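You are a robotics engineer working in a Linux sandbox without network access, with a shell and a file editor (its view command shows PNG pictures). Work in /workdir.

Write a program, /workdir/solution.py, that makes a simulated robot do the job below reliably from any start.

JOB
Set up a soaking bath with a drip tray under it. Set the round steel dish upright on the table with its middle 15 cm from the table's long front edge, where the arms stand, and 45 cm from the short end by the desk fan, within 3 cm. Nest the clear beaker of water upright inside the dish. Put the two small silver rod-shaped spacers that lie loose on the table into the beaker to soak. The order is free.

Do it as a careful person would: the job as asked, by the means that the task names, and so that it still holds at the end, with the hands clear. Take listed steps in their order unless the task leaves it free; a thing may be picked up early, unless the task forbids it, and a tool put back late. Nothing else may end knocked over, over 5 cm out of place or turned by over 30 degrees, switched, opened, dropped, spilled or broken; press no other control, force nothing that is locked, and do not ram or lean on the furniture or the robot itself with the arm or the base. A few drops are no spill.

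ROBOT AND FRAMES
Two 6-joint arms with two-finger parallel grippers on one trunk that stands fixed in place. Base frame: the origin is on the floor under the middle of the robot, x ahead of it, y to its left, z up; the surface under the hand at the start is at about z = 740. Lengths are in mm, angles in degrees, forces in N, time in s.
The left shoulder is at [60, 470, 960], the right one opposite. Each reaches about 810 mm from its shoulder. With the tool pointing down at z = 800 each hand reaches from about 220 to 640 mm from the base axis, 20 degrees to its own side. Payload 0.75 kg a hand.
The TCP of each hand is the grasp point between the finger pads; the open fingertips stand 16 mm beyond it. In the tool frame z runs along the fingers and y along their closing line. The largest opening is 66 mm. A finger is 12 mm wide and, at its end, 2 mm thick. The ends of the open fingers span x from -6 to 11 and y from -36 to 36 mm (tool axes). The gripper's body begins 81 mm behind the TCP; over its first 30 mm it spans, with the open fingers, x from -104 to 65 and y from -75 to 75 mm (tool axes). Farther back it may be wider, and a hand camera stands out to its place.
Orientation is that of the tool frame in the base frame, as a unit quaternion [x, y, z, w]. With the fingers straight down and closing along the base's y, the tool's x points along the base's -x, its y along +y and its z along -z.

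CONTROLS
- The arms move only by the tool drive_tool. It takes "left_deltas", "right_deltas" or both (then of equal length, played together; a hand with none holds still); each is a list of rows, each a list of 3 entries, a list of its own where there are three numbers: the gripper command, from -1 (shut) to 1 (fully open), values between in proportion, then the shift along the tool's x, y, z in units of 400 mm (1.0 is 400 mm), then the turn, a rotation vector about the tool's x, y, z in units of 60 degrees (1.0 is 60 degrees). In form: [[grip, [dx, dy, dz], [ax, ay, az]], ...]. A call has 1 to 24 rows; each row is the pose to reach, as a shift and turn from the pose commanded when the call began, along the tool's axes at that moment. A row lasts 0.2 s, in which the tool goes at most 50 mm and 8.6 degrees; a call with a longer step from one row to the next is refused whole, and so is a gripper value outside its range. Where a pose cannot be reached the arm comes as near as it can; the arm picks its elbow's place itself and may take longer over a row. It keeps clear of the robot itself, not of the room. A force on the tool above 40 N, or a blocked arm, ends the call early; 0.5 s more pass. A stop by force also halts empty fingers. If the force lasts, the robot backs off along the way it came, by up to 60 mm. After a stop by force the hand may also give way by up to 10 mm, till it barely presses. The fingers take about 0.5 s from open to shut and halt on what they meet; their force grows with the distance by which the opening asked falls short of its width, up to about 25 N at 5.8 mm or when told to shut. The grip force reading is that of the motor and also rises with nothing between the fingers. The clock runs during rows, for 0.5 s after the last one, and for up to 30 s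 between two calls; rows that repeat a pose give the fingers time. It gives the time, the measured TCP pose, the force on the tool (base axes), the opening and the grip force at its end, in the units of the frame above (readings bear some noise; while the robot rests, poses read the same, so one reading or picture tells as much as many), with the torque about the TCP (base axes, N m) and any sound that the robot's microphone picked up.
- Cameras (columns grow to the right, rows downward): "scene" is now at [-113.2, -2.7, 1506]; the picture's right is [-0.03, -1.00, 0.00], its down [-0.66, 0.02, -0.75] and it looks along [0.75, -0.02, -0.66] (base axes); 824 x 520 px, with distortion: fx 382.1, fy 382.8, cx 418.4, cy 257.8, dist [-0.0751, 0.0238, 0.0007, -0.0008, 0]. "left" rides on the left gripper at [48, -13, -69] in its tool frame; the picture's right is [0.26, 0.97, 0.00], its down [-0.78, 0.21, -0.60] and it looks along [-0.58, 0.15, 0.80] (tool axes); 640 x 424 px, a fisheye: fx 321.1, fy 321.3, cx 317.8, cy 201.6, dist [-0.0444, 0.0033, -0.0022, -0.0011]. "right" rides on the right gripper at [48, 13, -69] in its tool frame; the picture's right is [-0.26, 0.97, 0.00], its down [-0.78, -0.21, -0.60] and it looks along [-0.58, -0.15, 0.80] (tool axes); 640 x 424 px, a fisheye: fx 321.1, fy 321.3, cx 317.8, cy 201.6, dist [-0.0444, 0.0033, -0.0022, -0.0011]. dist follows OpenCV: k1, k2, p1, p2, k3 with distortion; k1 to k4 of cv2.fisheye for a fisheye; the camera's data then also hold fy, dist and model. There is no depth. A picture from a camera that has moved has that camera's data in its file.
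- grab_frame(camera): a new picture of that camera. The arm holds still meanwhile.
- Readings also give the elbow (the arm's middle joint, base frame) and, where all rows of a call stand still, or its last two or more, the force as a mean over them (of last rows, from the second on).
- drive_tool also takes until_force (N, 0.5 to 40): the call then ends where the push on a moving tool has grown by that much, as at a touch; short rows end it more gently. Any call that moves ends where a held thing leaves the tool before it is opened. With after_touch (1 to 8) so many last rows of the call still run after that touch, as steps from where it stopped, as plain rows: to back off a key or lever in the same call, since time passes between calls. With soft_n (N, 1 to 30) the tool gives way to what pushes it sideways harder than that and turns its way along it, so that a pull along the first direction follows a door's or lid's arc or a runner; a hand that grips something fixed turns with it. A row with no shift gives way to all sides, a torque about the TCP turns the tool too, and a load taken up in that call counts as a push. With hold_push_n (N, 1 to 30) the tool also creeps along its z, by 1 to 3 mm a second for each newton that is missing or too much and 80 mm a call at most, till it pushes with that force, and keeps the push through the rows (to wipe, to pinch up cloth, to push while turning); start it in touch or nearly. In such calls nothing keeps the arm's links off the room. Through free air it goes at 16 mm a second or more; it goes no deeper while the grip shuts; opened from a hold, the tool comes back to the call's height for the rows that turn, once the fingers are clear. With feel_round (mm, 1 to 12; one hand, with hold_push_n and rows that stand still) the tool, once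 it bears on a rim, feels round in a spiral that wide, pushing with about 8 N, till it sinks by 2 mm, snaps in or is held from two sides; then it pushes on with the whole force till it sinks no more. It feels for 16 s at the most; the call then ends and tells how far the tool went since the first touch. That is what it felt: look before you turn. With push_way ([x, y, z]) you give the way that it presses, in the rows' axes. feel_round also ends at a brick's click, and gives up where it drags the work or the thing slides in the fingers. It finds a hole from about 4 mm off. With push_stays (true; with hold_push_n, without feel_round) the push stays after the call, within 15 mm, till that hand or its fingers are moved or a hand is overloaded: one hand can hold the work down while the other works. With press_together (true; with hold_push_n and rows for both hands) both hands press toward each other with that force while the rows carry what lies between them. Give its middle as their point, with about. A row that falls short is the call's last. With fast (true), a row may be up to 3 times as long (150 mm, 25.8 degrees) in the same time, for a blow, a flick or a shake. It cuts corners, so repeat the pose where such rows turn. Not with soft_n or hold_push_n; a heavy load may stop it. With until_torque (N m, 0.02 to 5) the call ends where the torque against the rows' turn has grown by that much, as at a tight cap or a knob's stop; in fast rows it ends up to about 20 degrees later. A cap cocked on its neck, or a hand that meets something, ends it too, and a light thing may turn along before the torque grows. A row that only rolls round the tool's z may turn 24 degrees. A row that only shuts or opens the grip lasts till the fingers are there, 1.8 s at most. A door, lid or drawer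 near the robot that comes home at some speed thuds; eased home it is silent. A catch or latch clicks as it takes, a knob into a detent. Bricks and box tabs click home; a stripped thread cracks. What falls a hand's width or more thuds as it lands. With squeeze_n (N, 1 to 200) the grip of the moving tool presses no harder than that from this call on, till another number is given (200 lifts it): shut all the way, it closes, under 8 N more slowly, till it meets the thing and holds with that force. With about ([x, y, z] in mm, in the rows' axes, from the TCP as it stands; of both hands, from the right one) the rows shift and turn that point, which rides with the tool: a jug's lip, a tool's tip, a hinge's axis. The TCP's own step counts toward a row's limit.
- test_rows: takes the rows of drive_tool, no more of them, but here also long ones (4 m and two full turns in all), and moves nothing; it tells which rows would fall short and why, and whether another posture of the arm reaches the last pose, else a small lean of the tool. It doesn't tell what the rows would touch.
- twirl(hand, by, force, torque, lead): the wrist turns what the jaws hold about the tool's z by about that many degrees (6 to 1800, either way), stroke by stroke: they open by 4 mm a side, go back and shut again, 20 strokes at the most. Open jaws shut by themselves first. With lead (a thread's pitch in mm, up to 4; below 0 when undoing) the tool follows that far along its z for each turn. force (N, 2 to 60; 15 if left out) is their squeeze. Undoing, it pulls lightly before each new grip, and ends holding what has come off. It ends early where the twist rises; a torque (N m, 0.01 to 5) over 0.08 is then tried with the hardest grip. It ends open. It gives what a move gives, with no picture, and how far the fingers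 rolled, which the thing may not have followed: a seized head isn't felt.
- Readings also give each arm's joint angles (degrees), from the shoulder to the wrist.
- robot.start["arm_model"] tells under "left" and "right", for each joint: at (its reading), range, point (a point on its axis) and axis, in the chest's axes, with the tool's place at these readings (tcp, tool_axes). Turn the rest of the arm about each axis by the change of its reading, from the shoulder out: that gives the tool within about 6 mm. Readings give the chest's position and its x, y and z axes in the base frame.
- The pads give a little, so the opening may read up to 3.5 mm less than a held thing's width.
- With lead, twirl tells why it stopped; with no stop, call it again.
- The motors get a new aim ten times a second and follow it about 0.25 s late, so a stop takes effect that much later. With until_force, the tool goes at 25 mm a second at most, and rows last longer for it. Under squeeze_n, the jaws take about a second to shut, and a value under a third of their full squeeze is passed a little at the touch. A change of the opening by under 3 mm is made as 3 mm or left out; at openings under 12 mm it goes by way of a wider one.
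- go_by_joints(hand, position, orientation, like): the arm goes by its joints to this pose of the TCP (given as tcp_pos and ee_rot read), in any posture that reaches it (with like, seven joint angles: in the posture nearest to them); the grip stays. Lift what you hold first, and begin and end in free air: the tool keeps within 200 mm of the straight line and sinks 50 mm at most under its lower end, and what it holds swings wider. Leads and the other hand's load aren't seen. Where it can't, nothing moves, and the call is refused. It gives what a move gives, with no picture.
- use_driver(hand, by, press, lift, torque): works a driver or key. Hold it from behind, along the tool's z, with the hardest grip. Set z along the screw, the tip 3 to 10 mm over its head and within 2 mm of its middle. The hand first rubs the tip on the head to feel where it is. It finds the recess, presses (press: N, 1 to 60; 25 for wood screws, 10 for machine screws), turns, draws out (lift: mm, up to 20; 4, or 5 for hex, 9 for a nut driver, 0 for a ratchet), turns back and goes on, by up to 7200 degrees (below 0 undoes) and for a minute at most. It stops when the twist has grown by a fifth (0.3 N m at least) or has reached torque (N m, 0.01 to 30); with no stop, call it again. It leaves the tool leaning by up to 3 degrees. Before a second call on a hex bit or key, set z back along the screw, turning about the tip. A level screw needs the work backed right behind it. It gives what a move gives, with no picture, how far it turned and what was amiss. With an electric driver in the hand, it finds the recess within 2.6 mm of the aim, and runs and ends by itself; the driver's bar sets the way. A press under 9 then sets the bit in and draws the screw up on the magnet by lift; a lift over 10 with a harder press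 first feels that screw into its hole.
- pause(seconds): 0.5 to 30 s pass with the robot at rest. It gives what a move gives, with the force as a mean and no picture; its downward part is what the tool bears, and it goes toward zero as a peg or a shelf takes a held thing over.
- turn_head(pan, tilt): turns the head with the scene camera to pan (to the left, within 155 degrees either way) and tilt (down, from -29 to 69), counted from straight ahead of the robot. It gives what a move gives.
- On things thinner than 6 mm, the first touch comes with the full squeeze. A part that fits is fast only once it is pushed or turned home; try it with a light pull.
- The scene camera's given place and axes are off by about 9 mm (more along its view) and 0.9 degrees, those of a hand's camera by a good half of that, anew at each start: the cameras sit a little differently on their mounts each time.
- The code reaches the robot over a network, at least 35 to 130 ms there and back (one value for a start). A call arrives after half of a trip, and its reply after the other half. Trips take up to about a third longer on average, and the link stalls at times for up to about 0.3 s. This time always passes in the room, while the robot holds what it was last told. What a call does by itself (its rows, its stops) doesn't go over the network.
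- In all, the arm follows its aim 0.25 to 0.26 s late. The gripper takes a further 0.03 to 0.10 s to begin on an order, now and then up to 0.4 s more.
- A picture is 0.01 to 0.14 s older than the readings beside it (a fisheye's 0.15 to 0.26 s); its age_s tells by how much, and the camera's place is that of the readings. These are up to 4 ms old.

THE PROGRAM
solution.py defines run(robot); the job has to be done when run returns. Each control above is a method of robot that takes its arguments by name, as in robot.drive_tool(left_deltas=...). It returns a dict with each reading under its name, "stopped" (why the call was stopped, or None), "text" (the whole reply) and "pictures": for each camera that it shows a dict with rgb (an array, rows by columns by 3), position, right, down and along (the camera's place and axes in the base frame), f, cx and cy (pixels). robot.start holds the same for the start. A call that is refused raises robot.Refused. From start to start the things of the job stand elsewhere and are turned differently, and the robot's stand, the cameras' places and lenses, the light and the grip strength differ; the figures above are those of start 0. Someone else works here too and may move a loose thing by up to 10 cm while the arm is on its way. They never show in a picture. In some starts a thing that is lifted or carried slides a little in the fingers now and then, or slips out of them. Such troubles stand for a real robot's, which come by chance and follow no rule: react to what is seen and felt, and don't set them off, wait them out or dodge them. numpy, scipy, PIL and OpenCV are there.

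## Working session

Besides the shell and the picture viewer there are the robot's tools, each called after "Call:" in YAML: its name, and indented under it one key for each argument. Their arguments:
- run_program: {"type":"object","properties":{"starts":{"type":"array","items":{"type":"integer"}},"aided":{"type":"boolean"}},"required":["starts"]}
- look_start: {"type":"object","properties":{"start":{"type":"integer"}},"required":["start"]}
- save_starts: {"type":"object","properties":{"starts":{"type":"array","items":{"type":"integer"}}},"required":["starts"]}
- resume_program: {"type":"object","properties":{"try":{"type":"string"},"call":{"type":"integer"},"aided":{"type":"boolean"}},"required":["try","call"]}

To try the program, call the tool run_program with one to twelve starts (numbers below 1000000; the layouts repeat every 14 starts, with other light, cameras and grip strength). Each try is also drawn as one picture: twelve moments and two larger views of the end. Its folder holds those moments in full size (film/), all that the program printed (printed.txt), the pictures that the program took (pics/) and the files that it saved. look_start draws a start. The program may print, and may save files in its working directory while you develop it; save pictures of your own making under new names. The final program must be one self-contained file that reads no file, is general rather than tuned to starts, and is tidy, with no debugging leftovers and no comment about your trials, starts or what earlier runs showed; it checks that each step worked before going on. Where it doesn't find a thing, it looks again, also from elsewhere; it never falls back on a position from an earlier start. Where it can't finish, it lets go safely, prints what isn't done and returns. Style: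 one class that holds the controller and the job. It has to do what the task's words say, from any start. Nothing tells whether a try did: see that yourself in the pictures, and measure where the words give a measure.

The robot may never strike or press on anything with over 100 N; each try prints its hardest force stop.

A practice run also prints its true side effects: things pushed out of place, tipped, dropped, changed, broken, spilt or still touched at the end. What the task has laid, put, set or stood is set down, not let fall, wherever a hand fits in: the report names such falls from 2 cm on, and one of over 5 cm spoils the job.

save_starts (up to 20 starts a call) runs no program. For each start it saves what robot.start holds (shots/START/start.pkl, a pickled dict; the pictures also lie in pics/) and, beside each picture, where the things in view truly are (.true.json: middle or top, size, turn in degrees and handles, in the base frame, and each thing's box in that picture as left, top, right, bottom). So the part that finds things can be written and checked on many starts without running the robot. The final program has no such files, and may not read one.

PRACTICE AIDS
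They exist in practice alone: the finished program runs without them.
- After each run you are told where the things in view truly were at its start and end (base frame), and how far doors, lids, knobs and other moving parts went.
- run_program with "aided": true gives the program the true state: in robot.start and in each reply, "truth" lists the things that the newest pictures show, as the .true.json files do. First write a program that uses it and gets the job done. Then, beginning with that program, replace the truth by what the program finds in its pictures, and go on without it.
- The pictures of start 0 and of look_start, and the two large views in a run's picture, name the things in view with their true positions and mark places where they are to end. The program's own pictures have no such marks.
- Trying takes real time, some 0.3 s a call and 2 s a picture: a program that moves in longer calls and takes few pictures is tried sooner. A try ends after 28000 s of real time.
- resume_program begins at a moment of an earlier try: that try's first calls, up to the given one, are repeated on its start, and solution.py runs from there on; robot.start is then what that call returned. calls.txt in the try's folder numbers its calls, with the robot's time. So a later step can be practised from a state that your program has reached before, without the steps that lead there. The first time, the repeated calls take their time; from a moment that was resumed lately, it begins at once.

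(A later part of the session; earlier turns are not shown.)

View /workdir/v/a.png

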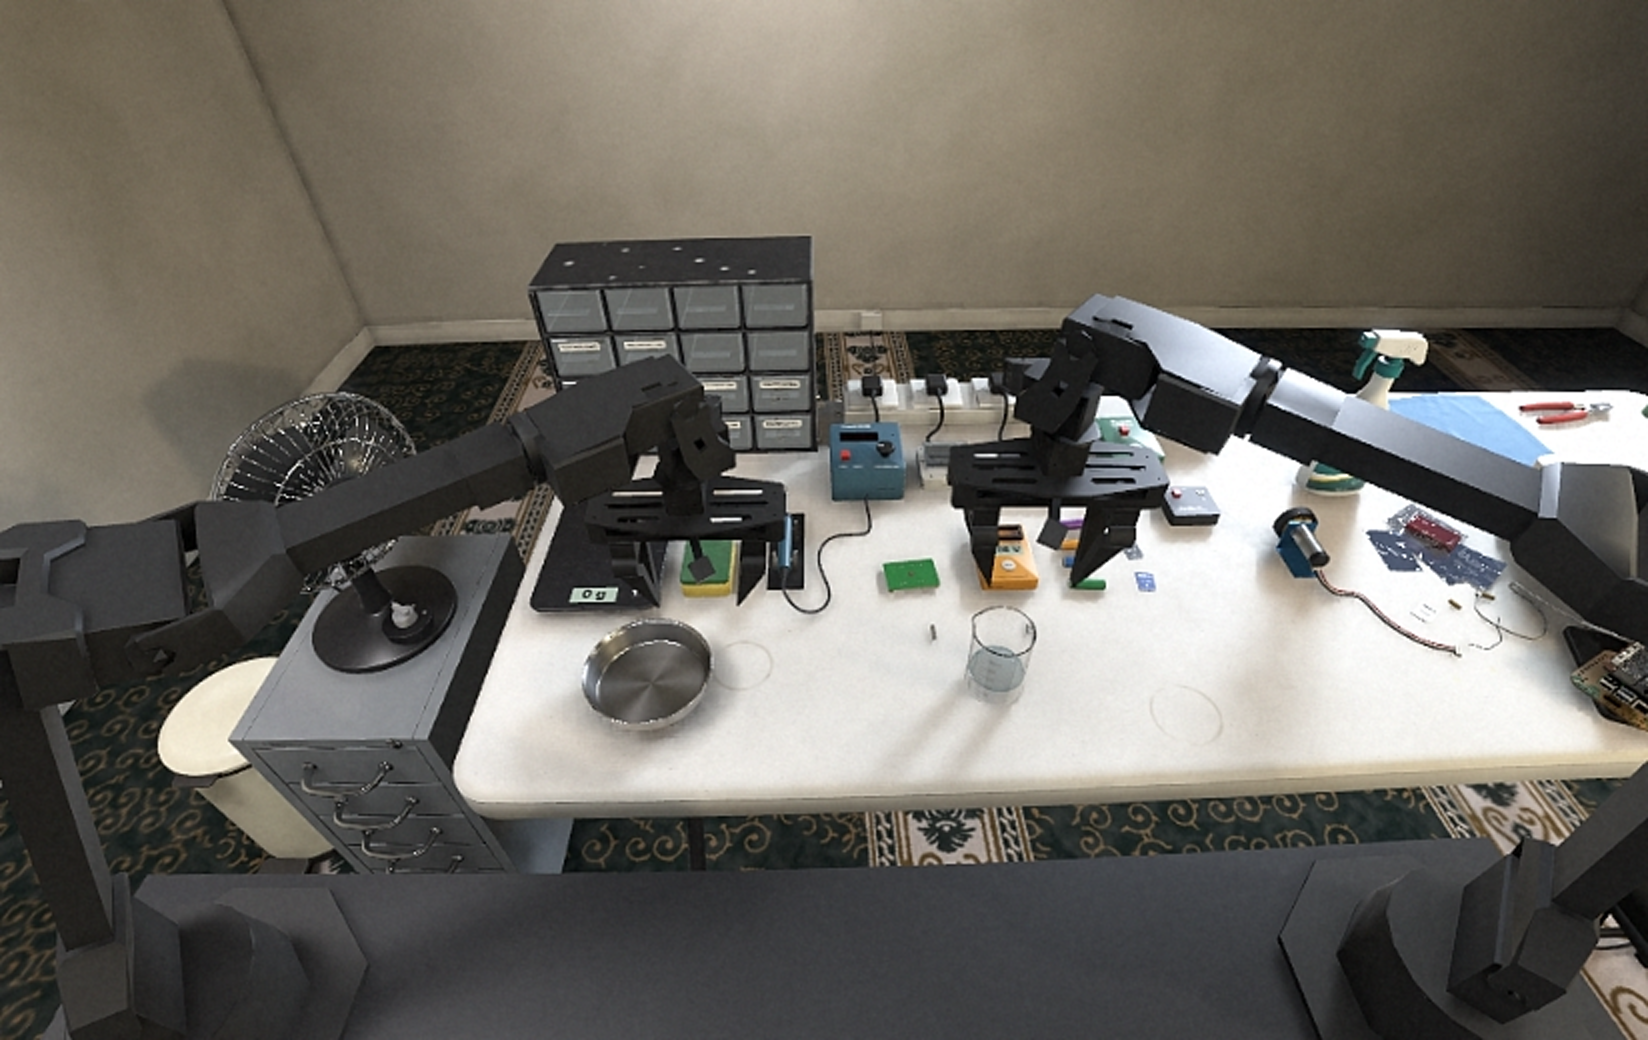

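View /workdir/v/b.png

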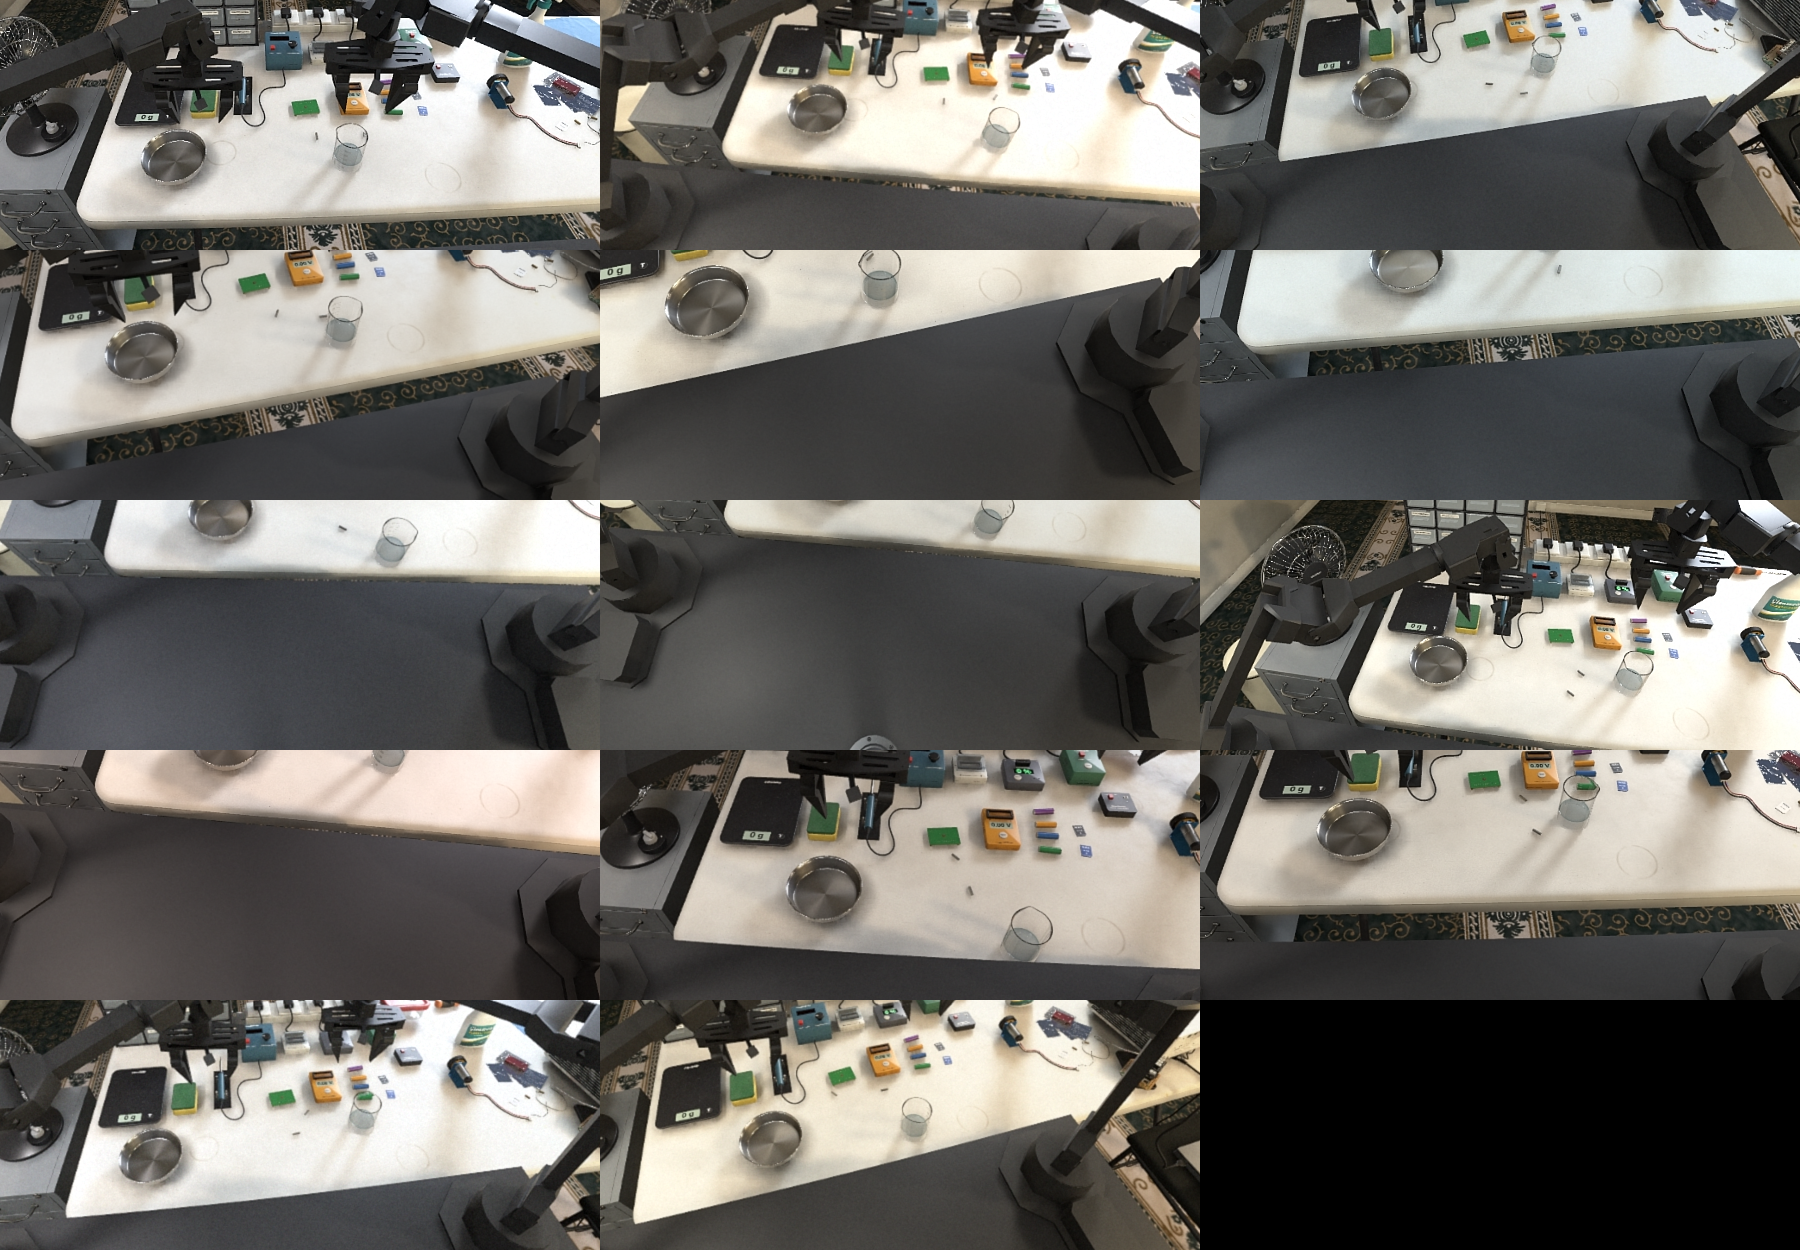

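```bash
cd /workdir; cat > camlib.py <<'E'
import numpy as np, cv2, json, pickle
from scipy.spatial.transform import Rotation as Rot
class Cam:
    def __init__(s,p,rgb=None):
        s.rgb=p.get('rgb',rgb); s.pos=np.array(p['position'],float)
        R=np.array([p['right'],p['down'],p['along']],float).T
        u,_,vt=np.linalg.svd(R); s.R=u@vt
        s.K=np.array([[p['f'],0,p['cx']],[0,p['fy'],p['cy']],[0,0,1.]]); s.d=np.array(p['dist'],float); s.fish=p['model']=='fisheye'
    def proj(s,P):
        P=np.asarray(P,float); sh=P.shape[:-1]
        Q=(P.reshape(-1,3)-s.pos)@s.R
        return s.projc(Q).reshape(*sh,2)
    def projc(s,Q):
        if s.fish:
            r=np.hypot(Q[:,0],Q[:,1])+1e-9; th=np.arctan2(r,Q[:,2]); t2=th*th
            k=s.d; td=th*(1+t2*(k[0]+t2*(k[1]+t2*(k[2]+t2*k[3]))))
            x=Q[:,0]*td/r; y=Q[:,1]*td/r
        else:
            a=Q[:,0]/Q[:,2]; b=Q[:,1]/Q[:,2]; r2=a*a+b*b; k1,k2,p1,p2,k3=s.d
            g=1+r2*(k1+r2*(k2+r2*k3)); x=a*g+2*p1*a*b+p2*(r2+2*a*a); y=b*g+p1*(r2+2*b*b)+2*p2*a*b
        return np.stack([x*s.K[0,0]+s.K[0,2],y*s.K[1,1]+s.K[1,2]],-1)
    def rayc(s,uv):
        uv=np.asarray(uv,float).reshape(-1,1,2)
        n=(cv2.fisheye.undistortPoints(uv,s.K,s.d) if s.fish else cv2.undistortPoints(uv,s.K,s.d)).reshape(-1,2)
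        v=np.c_[n,np.ones(len(n))]; return v/np.linalg.norm(v,axis=1)[:,None]
    def ray(s,uv): return s.rayc(uv)@s.R.T
    def onz(s,uv,z):
        r=s.ray(uv); return s.pos+r*((z-s.pos[2])/r[:,2])[:,None]
    def ortho(s,x0,x1,y0,y1,z,res):
        X,Y=np.meshgrid(np.arange(x1,x0,-res),np.arange(y1,y0,-res),indexing='ij')
        uv=s.proj(np.stack([X,Y,np.full_like(X,z,dtype=float)],-1)).astype(np.float32)
        return cv2.remap(s.rgb,uv[...,0],uv[...,1],cv2.INTER_CUBIC)
def circ(c,r,z,n=90):
    a=np.linspace(0,2*np.pi,n,endpoint=False); return np.c_[c[0]+r*np.cos(a),c[1]+r*np.sin(a),np.full(n,z)]
def load(png):
    return Cam(json.load(open(png[:-4]+'.json')),cv2.imread(png)[...,::-1].copy())
def truth(s):
    out={}
    for c in ['scene','left','right']:
        for x in json.load(open(f'shots/{s}/pics/000_{c}.true.json'))['things']:
            out[(x['name'],tuple(x.get('centre',x.get('top'))))]=x
    return list(out.values())
E
cat > t1.py <<'E'
from camlib import *
rows=[]
for s in [0,2,5]:
    row=[]
    for c in ['left','right']:
        cam=load(f'shots/{s}/pics/000_{c}.png'); im=cv2.resize(cam.rgb[...,::-1],None,fx=1.5,fy=1.5,interpolation=cv2.INTER_CUBIC)
        for x in truth(s):
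            P=None
            if 'dish' in x['name']: P=circ(x['centre'],73,782)
            if 'beaker' in x['name']: P=np.r_[circ(x['centre'],35.5,835,40),circ(x['centre'],35.5,740,40)]
            if 'spacer' in x['name']: P=np.array([x['centre']])
            if 'strip' in x['name']:
                f=x['top'][0]-135; l=x['top'][1]+590
                P=np.r_[np.linspace([f,l,740],[f,l-1000,740],100),np.linspace([f,l,740],[f+600,l,740],60)]
            if P is not None:
                for u in cam.proj(P)*1.5: cv2.circle(im,(int(u[0]),int(u[1])),1,(0,0,255),-1)
        row.append(im)
    rows.append(np.hstack(row))
cv2.imwrite('v/a.png',np.vstack(rows))
E
python3 t1.py
```

```text
(no output)
```

View /workdir/v/a.png

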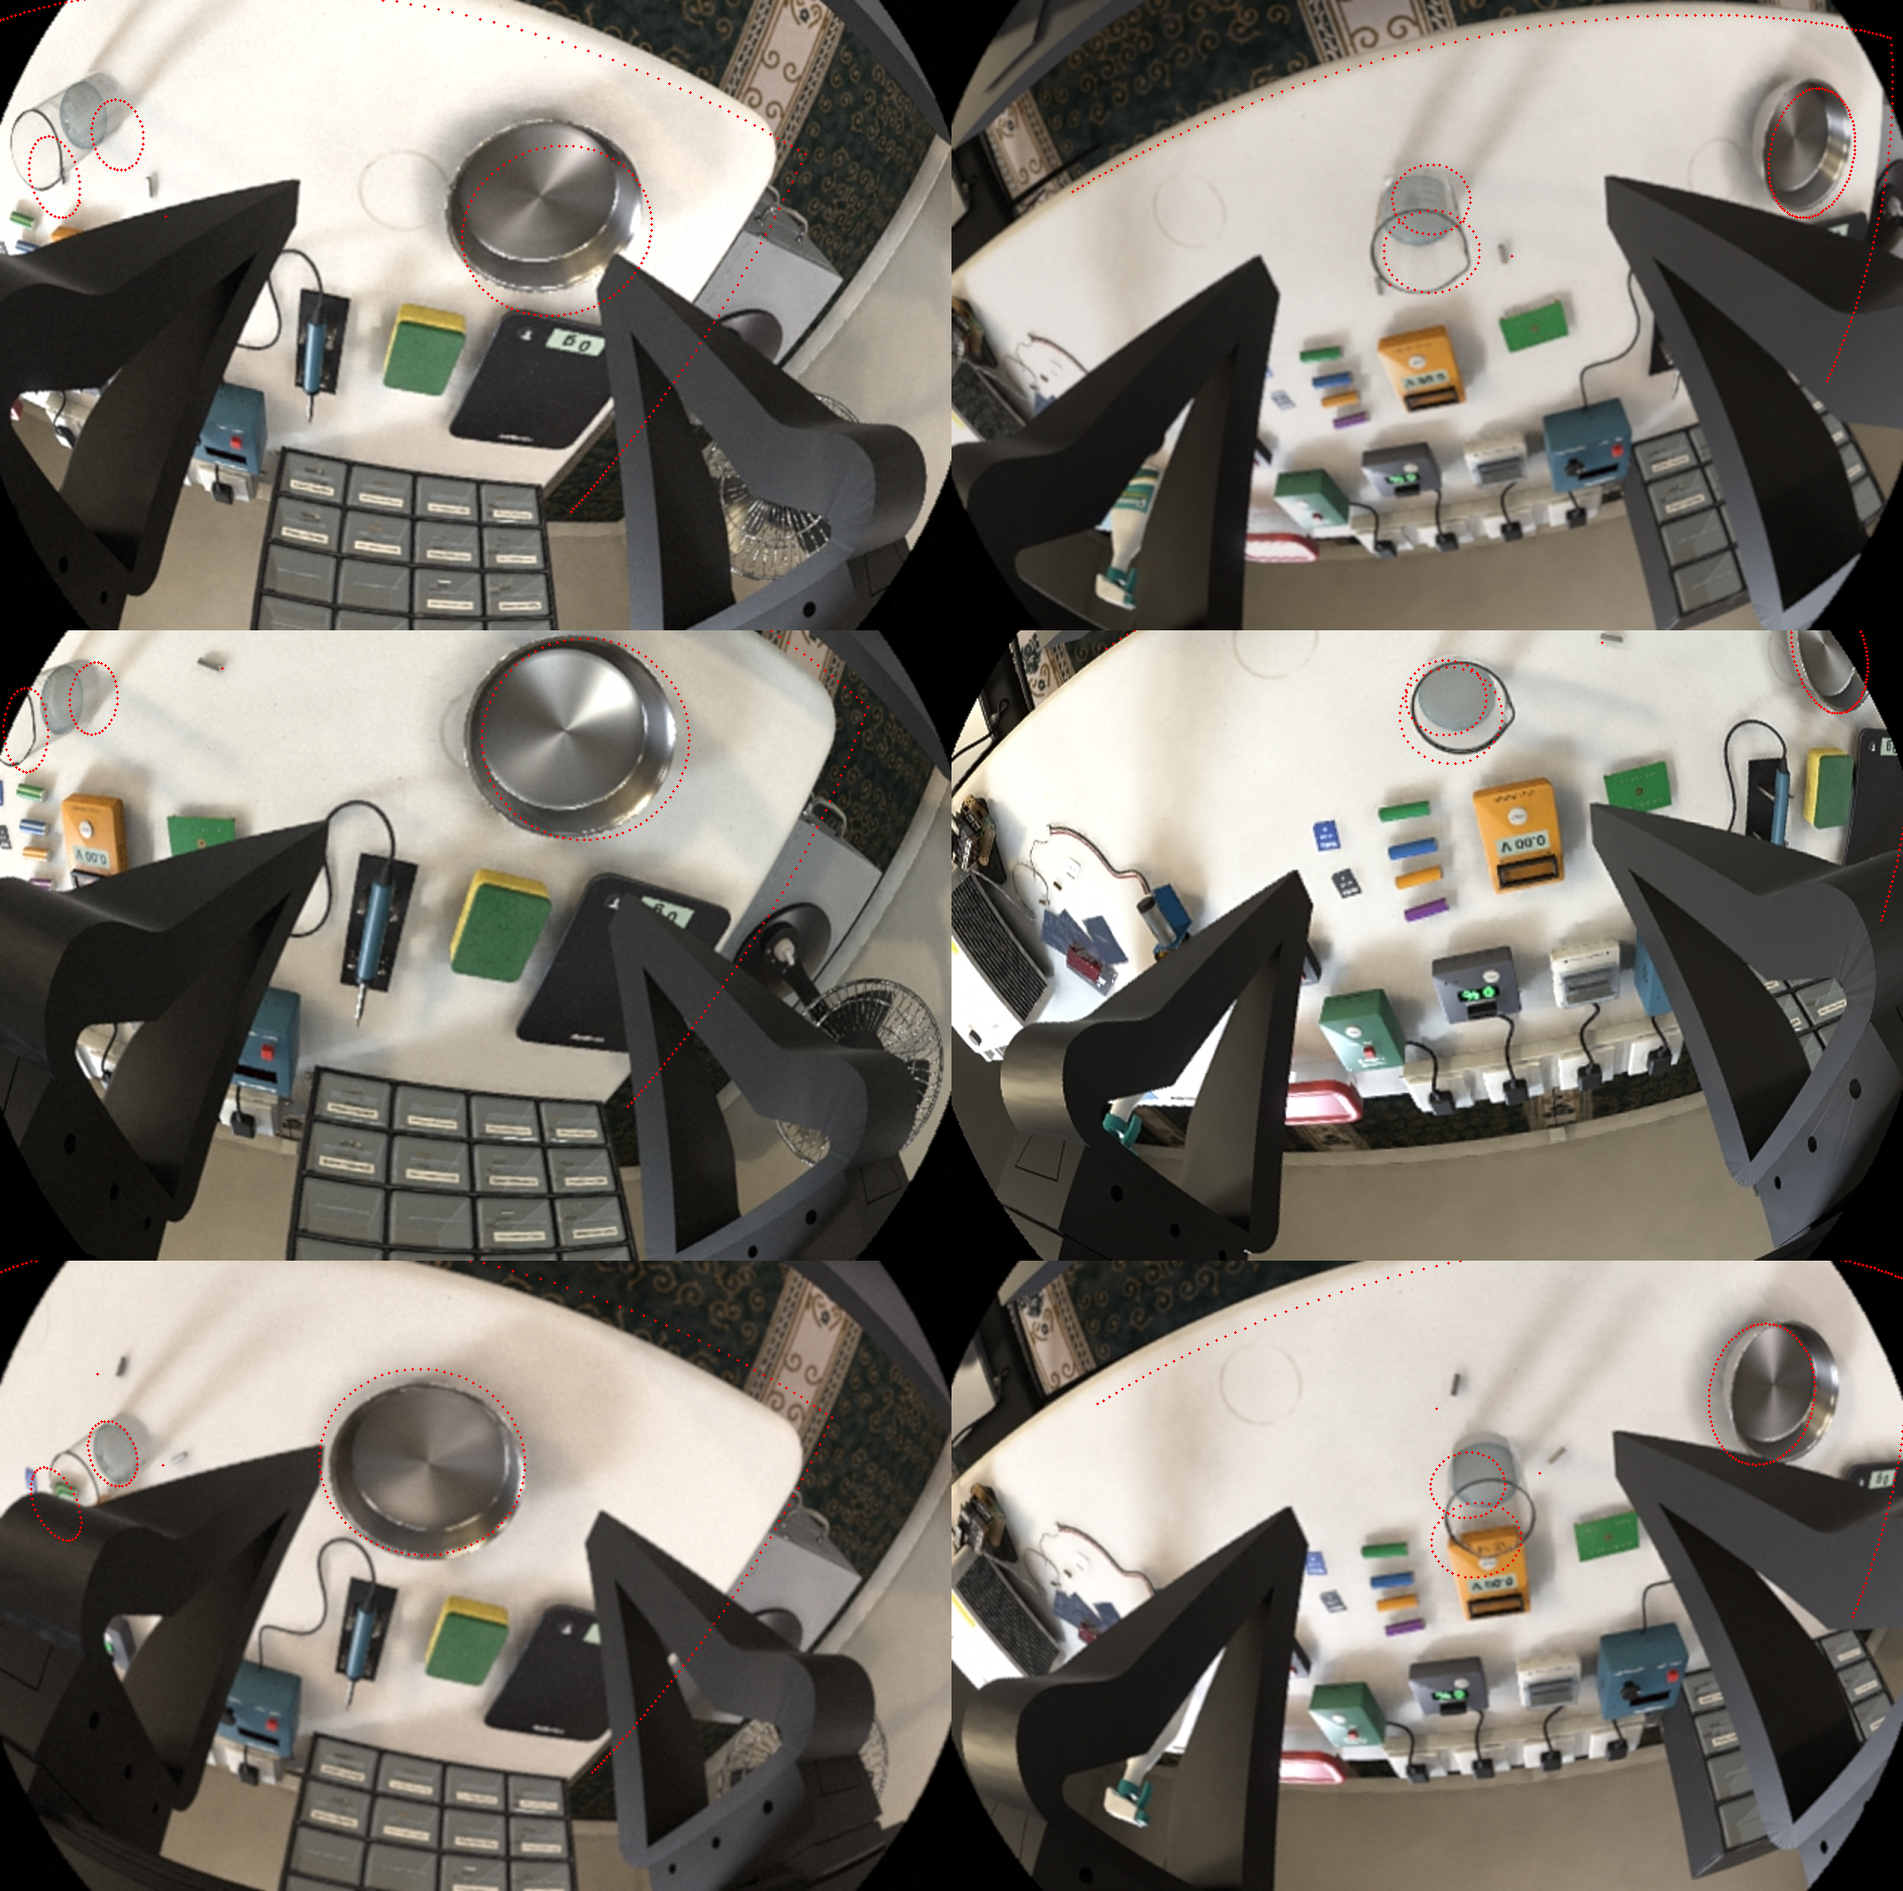

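```bash
cd /workdir; mkdir -p dev; cat > dev/base.py <<'E'
import numpy as np, cv2, pickle, os, sys, time
from scipy.spatial.transform import Rotation as Rot
np.set_printoptions(precision=1,suppress=True,linewidth=200)
DOWN=Rot.from_quat([0,1,0,0])
def ori(yaw=0,tilt=0,toward=0):
    ax=np.array([np.sin(np.radians(toward)),-np.cos(np.radians(toward)),0])
    return Rot.from_rotvec(ax*np.radians(tilt))*Rot.from_euler('z',yaw,degrees=True)*DOWN
class Dev:
    def __init__(s,robot):
        s.r=robot; s.last=robot.start; s.log=[]; s.n=0
        s.cmd={h:s.pose(h) for h in('left','right')}; s.grip={'left':1.,'right':1.}
    def pose(s,h): return np.array(s.last[h+'_tcp_pos']),Rot.from_quat(s.last[h+'_ee_rot'])
    def move(s,h,p,R=None,grip=None,step=40,hold=1,**kw):
        p0,R0=s.cmd[h]; R=R0 if R is None else R; p=np.array(p,float)
        if grip is not None: s.grip[h]=grip
        rv=(R0.inv()*R).as_rotvec(); n=int(max(1,np.ceil(np.linalg.norm(p-p0)/step),np.ceil(np.degrees(np.linalg.norm(rv))/8)))
        path=[(p0+(p-p0)*i/n,R0*Rot.from_rotvec(rv*i/n)) for i in range(1,n+1)]; path+=[path[-1]]*hold
        while path:
            part,path=path[:24],path[24:]; p0,R0=s.cmd[h]
            rows=[[s.grip[h],(R0.inv().apply(q-p0)/400).tolist(),(np.degrees((R0.inv()*Q).as_rotvec())/60).tolist()] for q,Q in part]
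            s.last=s.r.drive_tool(**{h+'_deltas':rows},**kw); s.cmd[h]=part[-1]
            if s.last['stopped']: break
        s.rep(h); return s.last
    def rep(s,h):
        p,R=s.pose(h); c,C=s.cmd[h]; L=s.last
        print(f"t={L['time']:.1f}",h,'cmd',c,'err',p-c,'rot',np.degrees((R*C.inv()).as_rotvec()),'F',L[h+'_wrist_force'],'gap',L[h+'_finger_gap'],L[h+'_finger_force'],L['stopped'],list(L.get('pictures',{})))
    def shot(s,c,tag=''):
        o=s.r.grab_frame(camera=c); 
        s.log.append(dict(tag=tag,cam=c,pic=o['pictures'][c],read={k:v for k,v in s.last.items() if k not in('pictures','text')},truth=o.get('truth'),keys=list(o)))
        return o['pictures'][c]
    def save(s): pickle.dump(s.log,open('log.pkl','wb'))
E
cat > dev/e1.py <<'E'
def run(robot):
    d=Dev(robot); print(os.getcwd(),os.listdir('.'),os.path.exists('/workdir/camlib.py'))
    o=d.move('right',[330,-200,1060],ori()); print(o['text'])
    o=robot.grab_frame(camera='right'); print(o['text'],list(o))
    for p in [[380,-200,1000],[380,-120,1000],[380,-200,1000],[380,-280,1000],[380,-200,1000],[300,-200,1000],[380,-200,1000],[440,-200,1000],[380,-200,1000],[380,-200,920],[380,-100,920],[380,-50,850],[380,-50,800],[380,-47,800],[380,-44,800],[380,-41,800],[380,-44,800],[380,-47,800],[380,-50,800],[380,-50,950]]:
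        d.move('right',p,ori()); d.shot('right')
    for y in [30,60,90,45,0,-45,-90,0]:
        d.move('right',[380,-150,950],ori(y)); d.shot('right')
    d.move('left',[300,350,1100],ori())
    o=robot.turn_head(pan=0,tilt=30); print(o['text'],list(o['pictures']))
    d.move('right',[250,0,1200],ori(0,60,0))
    for g in [1,-1]:
      for R in [ori(0,0,0),ori(90,0,0),ori(0,30,0),ori(90,30,0)]:
        d.move('right',[200,0,1180],R,grip=g,hold=3); d.shot('scene'); d.shot('right')
    d.save()
E
cat dev/base.py dev/e1.py > solution.py
```

```text
(no output)
```

Call:
run_program:
  starts: [0]
  aided: true

```text
start 0: the program ran to its end; ended at 80 s after 85 calls; force stops 0; side effects: none; picture: runs/002_start0/film.png
truly, at the start (base frame, mm): steel parts dish middle [437.0, 204.0, 761.0], turned -9.0 degrees; table front strip top [435.0, -170.0, 740.0], turned -90.0 degrees; lab beaker middle [437.0, -201.0, 787.0], turned -122.0 degrees; 20 mm steel spacer middle [515.0, -264.0, 743.0], turned -10.0 degrees; 20 mm steel spacer middle [512.0, -139.0, 743.0], turned -180.0 degrees; kitchen scale tare button middle [575.0, 245.0, 759.0], slid to -0.0 (shut 0.0, open 2.0); sponge middle [630.0, 155.0, 756.0]; soldering iron middle [681.0, 50.0, 778.0], turned -90.0 degrees; soldering iron cord middle [642.0, -13.0, 748.0]; soldering iron rest middle [668.0, 50.0, 761.0], turned -90.0 degrees; cell tester button middle [606.0, -250.0, 763.0], slid to -0.0 (shut 0.0, open 2.0); green practice board middle [610.0, -120.0, 744.0], turned -84.0 degrees
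truly, at the end (base frame, mm): steel parts dish middle [437.0, 204.0, 761.0], turned -9.0 degrees; table front strip top [435.0, -170.0, 740.0], turned -90.0 degrees; lab beaker middle [437.0, -201.0, 787.0], turned -122.0 degrees; 20 mm steel spacer middle [515.0, -264.0, 743.0], turned -10.0 degrees; 20 mm steel spacer middle [512.0, -139.0, 743.0], turned -180.0 degrees; kitchen scale tare button middle [575.0, 245.0, 759.0], slid to -0.0 (shut 0.0, open 2.0)
truly, parts that move: kitchen scale tare button slides from 0 (shut) to 2 (open) mm: -0 at the start, -0 to -0 on the way, -0 at the end; cell tester button slides from 0 (shut) to 2 (open) mm: -0 at the start, -0 to -0 on the way, -0 at the end; soldering station switch slides from 0 (shut) to 14 (open) mm: 0 at the start, 0 to 0 on the way, 0 at the end
ot [-0.9  1.1  0.3] F [5.8, 6.0, -2.5] gap 66.1 0.1 None []
t=37.3 right cmd [ 380. -150.  950.] err [-0.4  0.5 -9. ] rot [-0.7  1.   0.2] F [4.4, 4.9, -3.3] gap 66.1 0.0 None []
t=39.4 right cmd [ 380. -150.  950.] err [-0.3  0.5 -8.1] rot [-0.7  1.   0.1] F [2.9, 2.1, -2.6] gap 66.1 0.1 None []
t=41.6 right cmd [ 380. -150.  950.] err [-0.3  0.5 -7.8] rot [-0.7  0.9  0.3] F [1.9, 2.4, -3.3] gap 66.1 0.0 None []
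t=44.9 right cmd [ 380. -150.  950.] err [-0.2  0.8 -7.2] rot [-0.6  0.8  0. ] F [5.3, 5.9, -2.2] gap 66.1 0.2 None []
t=47.3 left cmd [ 300.  350. 1100.] err [ 2.7  0.  -0.4] rot [-0.3  0.5  0.2] F [11.9, -6.2, 6.0] gap 66.1 0.1 None []
time: 48.5
left_tcp_pos: [302.3, 350.4, 1099.4]
left_ee_rot: [-0.002, 1.0, -0.003, -0.005]
left_wrist_force: [11.1, -6.5, 5.5]
left_ft_torque: [-0.11, -0.34, 0.06]
left_finger_gap: 66.1
left_finger_force: 0.0
left_joint angles: [25.9, -16.3, 0.0, 99.7, 0.6, 96.8, 26.1]
left_elbow: [35.8, 481.9, 1265.0]
right_tcp_pos: [379.9, -149.3, 943.2]
right_ee_rot: [0.0, 1.0, -0.005, -0.007]
right_wrist_force: [4.7, 5.0, -2.0]
right_ft_torque: [0.03, -0.04, -0.06]
right_finger_gap: 66.1
right_finger_force: 0.1
right_joint angles: [45.0, 21.5, 0.0, 82.8, 0.2, 76.7, 44.9]
right_elbow: [177.1, -353.0, 1216.9]
chest position: [-0.2, 0.0, 959.9]
chest axes: [[1.0, 0.0, 0.0], [0.0, 1.0, 0.0], [0.0, 0.0, 1.0]]
head pan, tilt: [0.0, 30.1] []
t=51.0 right cmd [ 250.    0. 1200.] err [-2.7 -1.5  2.5] rot [ 0.1 -0.3  0.3] F [0.0, -23.1, -12.8] gap 66.1 0.1 None []
t=52.2 right cmd [ 200.    0. 1180.] err [31.6 -0.6 16.9] rot [  0.4 -43.4   0.2] F [-1.3, -11.8, -4.8] gap 66.1 0.0 None []
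t=56.1 right cmd [ 200.    0. 1180.] err [32.8  4.1  5.7] rot [ -0.8 -43.    0.6] F [-0.9, 1.9, -1.6] gap 66.1 0.0 None []
t=60.0 right cmd [ 200.    0. 1180.] err [33.8 -1.6 14.3] rot [ -0.2 -42.8   0.2] F [2.5, -18.4, -8.8] gap 66.1 0.2 None []
t=63.8 right cmd [ 200.    0. 1180.] err [33.3 -1.1 13.9] rot [  0.1 -42.8  -0.1] F [0.0, -4.8, -0.4] gap 66.1 0.0 None []
t=67.7 right cmd [ 200.    0. 1180.] err [32.5  6.2  0.9] rot [ -1.6 -42.9   0.8] F [-0.4, -2.4, -8.0] gap 0.0 19.7 None []
t=71.6 right cmd [ 200.    0. 1180.] err [32.8 -0.8 15.7] rot [ -0.  -43.2   0.1] F [-0.6, -7.4, -1.0] gap 0.0 19.5 None []
t=75.5 right cmd [ 200.    0. 1180.] err [33.3 -1.6 14.7] rot [  0.2 -42.9   0.1] F [2.2, -14.6, -5.8] gap 0.0 18.9 None []
t=79.4 right cmd [ 200.    0. 1180.] err [33.1 -1.3 14.3] rot [ -0.  -42.9   0.1] F [0.6, -11.5, -3.9] gap 0.0 19.4 None []
```

```bash
cd /workdir; ls runs/002_start0 runs/002_start0/pics | head -30; grep -v '^left_\|^right_\|^chest' runs/002_start0/printed.txt | head -50 | cut -c1-200; head -8 runs/002_start0/calls.txt | cut -c1-200
```

```text
runs/002_start0:
calls.txt
film
film.png
log.pkl
pics
printed.txt
solution.py

runs/002_start0/pics:
000_left.json
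000_left.png
000_right.json
000_right.png
000_scene.json
000_scene.png
002_right.json
002_right.png
004_right.json
004_right.png
006_right.json
006_right.png
009_right.json
009_right.png
011_right.json
011_right.png
013_right.json
013_right.png
015_right.json
015_right.png
/workdir/runs/002_start0 ['.link', 'solution.py', 'printed.txt', 'pics'] True
t=1.0 right cmd [ 330. -200. 1060.] err [ 2.1  3.1 -5.9] rot [-0.9  1.   0.1] F [11.9, 12.8, 5.1] gap 66.1 0.1 None []
time: 1.0
right joints allow a turn about the tool's z of: [130.0, -220.0]
head pan, tilt: [-1.7, 41.3]
taken ['stopped', 'text', 'taken', 'truth', 'pictures']
t=2.4 right cmd [ 380. -200. 1000.] err [-0.1  1.2  6. ] rot [ 0.5 -0.3  0.1] F [0.8, 2.4, 5.7] gap 66.1 0.0 None []
t=3.7 right cmd [ 380. -120. 1000.] err [ 0.1 -1.5  2.4] rot [ 0.2 -0.2  0.2] F [-12.3, -14.7, -6.1] gap 66.1 0.1 None []
t=5.1 right cmd [ 380. -200. 1000.] err [ 0.   2.7 -9.2] rot [-0.8  1.   0.1] F [13.6, 11.6, 2.4] gap 66.1 0.0 None []
t=6.4 right cmd [ 380. -280. 1000.] err [ 0.5  2.5 -6.1] rot [-0.5  1.   0.1] F [14.3, 9.3, 2.5] gap 66.1 0.0 None []
t=7.8 right cmd [ 380. -200. 1000.] err [-0.5 -1.6  2.3] rot [ 0.3 -0.2  0.2] F [-10.7, -10.2, -5.6] gap 66.1 0.0 None []
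t=9.1 right cmd [ 300. -200. 1000.] err [ 2.1  0.  -5.3] rot [-0.7  0.7  0.1] F [10.9, 11.0, 2.6] gap 66.1 0.1 None []
t=10.5 right cmd [ 380. -200. 1000.] err [-2.1 -1.1  2.3] rot [ 0.3 -0.2  0.1] F [-12.3, -9.4, -5.4] gap 66.1 0.1 None []
t=11.8 right cmd [ 440. -200. 1000.] err [-1.2  0.1  2.7] rot [ 0.3 -0.2  0.1] F [-15.7, -10.7, -6.2] gap 66.1 0.2 None []
t=13.2 right cmd [ 380. -200. 1000.] err [ 3.3 -0.2 -9.2] rot [-0.7  1.   0.2] F [14.3, 11.3, 3.4] gap 66.1 0.0 None []
t=14.5 right cmd [ 380. -200.  920.] err [2.4 0.9 7.2] rot [ 0.6 -0.6  0.2] F [1.3, 1.5, 6.0] gap 66.1 0.1 None []
t=16.1 right cmd [ 380. -100.  920.] err [-0.7 -1.9  3. ] rot [ 0.3 -0.2  0.2] F [-11.5, -14.6, -2.0] gap 66.1 0.0 None []
t=17.6 right cmd [380. -50. 850.] err [-0.5 -3.1  3. ] rot [-0.2  0.1  0.1] F [-10.8, -16.2, 1.1] gap 66.1 0.1 None []
t=19.0 right cmd [380. -50. 800.] err [3.1 1.9 7.6] rot [ 0.5 -0.5  0.1] F [2.4, 2.1, 4.9] gap 66.1 0.0 None []
t=20.1 right cmd [380. -47. 800.] err [ 1.3 -0.3  2.7] rot [ 0.2 -0.2  0.1] F [-11.3, -16.4, 2.0] gap 66.1 0.1 None []
t=21.3 right cmd [380. -44. 800.] err [ 1.6 -0.7  2.9] rot [ 0.1 -0.2  0.1] F [-11.7, -17.2, 1.8] gap 66.1 0.1 None []
t=22.4 right cmd [380. -41. 800.] err [ 2.  -0.7  3.2] rot [ 0.2 -0.2  0.1] F [-12.9, -17.3, 1.6] gap 66.1 0.0 None []
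t=23.6 right cmd [380. -44. 800.] err [1.7 1.8 2.5] rot [ 0.1 -0.2  0.1] F [3.8, 6.3, 4.0] gap 66.1 0.0 None []
t=24.7 right cmd [380. -47. 800.] err [-0.7  1.6 -2.1] rot [-0.3  0.1  0.1] F [6.4, 8.8, 0.9] gap 66.1 0.1 None []
t=25.9 right cmd [380. -50. 800.] err [-1.3  0.9 -5.9] rot [-0.6  0.5  0. ] F [7.8, 12.2, -1.2] gap 66.1 0.0 None []
t=27.6 right cmd [380. -50. 950.] err [ -1.8  -0.4 -18.6] rot [-1.6  1.3  0.1] F [-0.3, -0.8, -7.4] gap 66.1 0.0 None []
t=29.4 right cmd [ 380. -150.  950.] err [ -0.5   1.8 -10.7] rot [-1.   1.1  0.1] F [13.4, 15.4, 0.0] gap 66.1 0.0 None []
t=31.1 right cmd [ 380. -150.  950.] err [ -0.6   0.5 -10.3] rot [-0.9  1.2 -0.3] F [4.3, 5.4, -4.9] gap 66.1 0.0 None []
t=33.0 right cmd [ 380. -150.  950.] err [-0.4 -0.2 -9.8] rot [-1.1  0.9 -0.2] F [10.0, 11.1, -0.1] gap 66.1 0.2 None []
t=35.1 right cmd [ 380. -150.  950.] err [-0.9  0.1 -9.3] rot [-0.9  1.1  0.3] F [5.8, 6.0, -2.5] gap 66.1 0.1 None []
t=37.3 right cmd [ 380. -150.  950.] err [-0.4  0.5 -9. ] rot [-0.7  1.   0.2] F [4.4, 4.9, -3.3] gap 66.1 0.0 None []
t=39.4 right cmd [ 380. -150.  950.] err [-0.3  0.5 -8.1] rot [-0.7  1.   0.1] F [2.9, 2.1, -2.6] gap 66.1 0.1 None []
t=41.6 right cmd [ 380. -150.  950.] err [-0.3  0.5 -7.8] rot [-0.7  0.9  0.3] F [1.9, 2.4, -3.3] gap 66.1 0.0 None []
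t=44.9 right cmd [ 380. -150.  950.] err [-0.2  0.8 -7.2] rot [-0.6  0.8  0. ] F [5.3, 5.9, -2.2] gap 66.1 0.2 None []
t=47.3 left cmd [ 300.  350. 1100.] err [ 2.7  0.  -0.4] rot [-0.3  0.5  0.2] F [11.9, -6.2, 6.0] gap 66.1 0.1 None []
time: 48.5
head pan, tilt: [0.0, 30.1] []
t=51.0 right cmd [ 250.    0. 1200.] err [-2.7 -1.5  2.5] rot [ 0.1 -0.3  0.3] F [0.0, -23.1, -12.8] gap 66.1 0.1 None []
t=52.2 right cmd [ 200.    0. 1180.] err [31.6 -0.6 16.9] rot [  0.4 -43.4   0.2] F [-1.3, -11.8, -4.8] gap 66.1 0.0 None []
t=56.1 right cmd [ 200.    0. 1180.] err [32.8  4.1  5.7] rot [ -0.8 -43.    0.6] F [-0.9, 1.9, -1.6] gap 66.1 0.0 None []
t=60.0 right cmd [ 200.    0. 1180.] err [33.8 -1.6 14.3] rot [ -0.2 -42.8   0.2] F [2.5, -18.4, -8.8] gap 66.1 0.2 None []
t=63.8 right cmd [ 200.    0. 1180.] err [33.3 -1.1 13.9] rot [  0.1 -42.8  -0.1] F [0.0, -4.8, -0.4] gap 66.1 0.0 None []
t=67.7 right cmd [ 200.    0. 1180.] err [32.5  6.2  0.9] rot [ -1.6 -42.9   0.8] F [-0.4, -2.4, -8.0] gap 0.0 19.7 None []
t=71.6 right cmd [ 200.    0. 1180.] err [32.8 -0.8 15.7] rot [ -0.  -43.2   0.1] F [-0.6, -7.4, -1.0] gap 0.0 19.5 None []
t=75.5 right cmd [ 200.    0. 1180.] err [33.3 -1.6 14.7] rot [  0.2 -42.9   0.1] F [2.2, -14.6, -5.8] gap 0.0 18.9 None []
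t=79.4 right cmd [ 200.    0. 1180.] err [33.1 -1.3 14.3] rot [ -0.  -42.9   0.1] F [0.6, -11.5, -3.9] gap 0.0 19.4 None []
1 1.0 s drive_tool
2 1.1 s grab_frame
3 2.4 s drive_tool
4 2.5 s grab_frame
5 3.7 s drive_tool
6 3.8 s grab_frame
7 5.1 s drive_tool
8 5.2 s grab_frame
```

```bash
cd /workdir; cat > t2.py <<'E'
from camlib import *
L=pickle.load(open('runs/002_start0/log.pkl','rb'))
sc=[l for l in L if l['cam']=='scene']
ims=[sc[i]['pic']['rgb'][100:520,150:750,::-1] for i in [0,1,4,5]]
ims=[np.clip(255*(i/255.)**0.6,0,255).astype(np.uint8) for i in ims]
cv2.imwrite('v/a.png',cv2.resize(np.vstack([np.hstack(ims[:2]),np.hstack(ims[2:])]),None,fx=1.3,fy=1.3,interpolation=cv2.INTER_CUBIC))
h=[l for l in L if l['cam']=='right']
ims=[h[i]['pic']['rgb'][...,::-1] for i in [0,9,10,11,12,19,22,26,-1]]
cv2.imwrite('v/b.png',np.vstack([np.hstack(ims[i*3:i*3+3]) for i in range(3)]))
E
python3 t2.py
```

```text
(no output)
```

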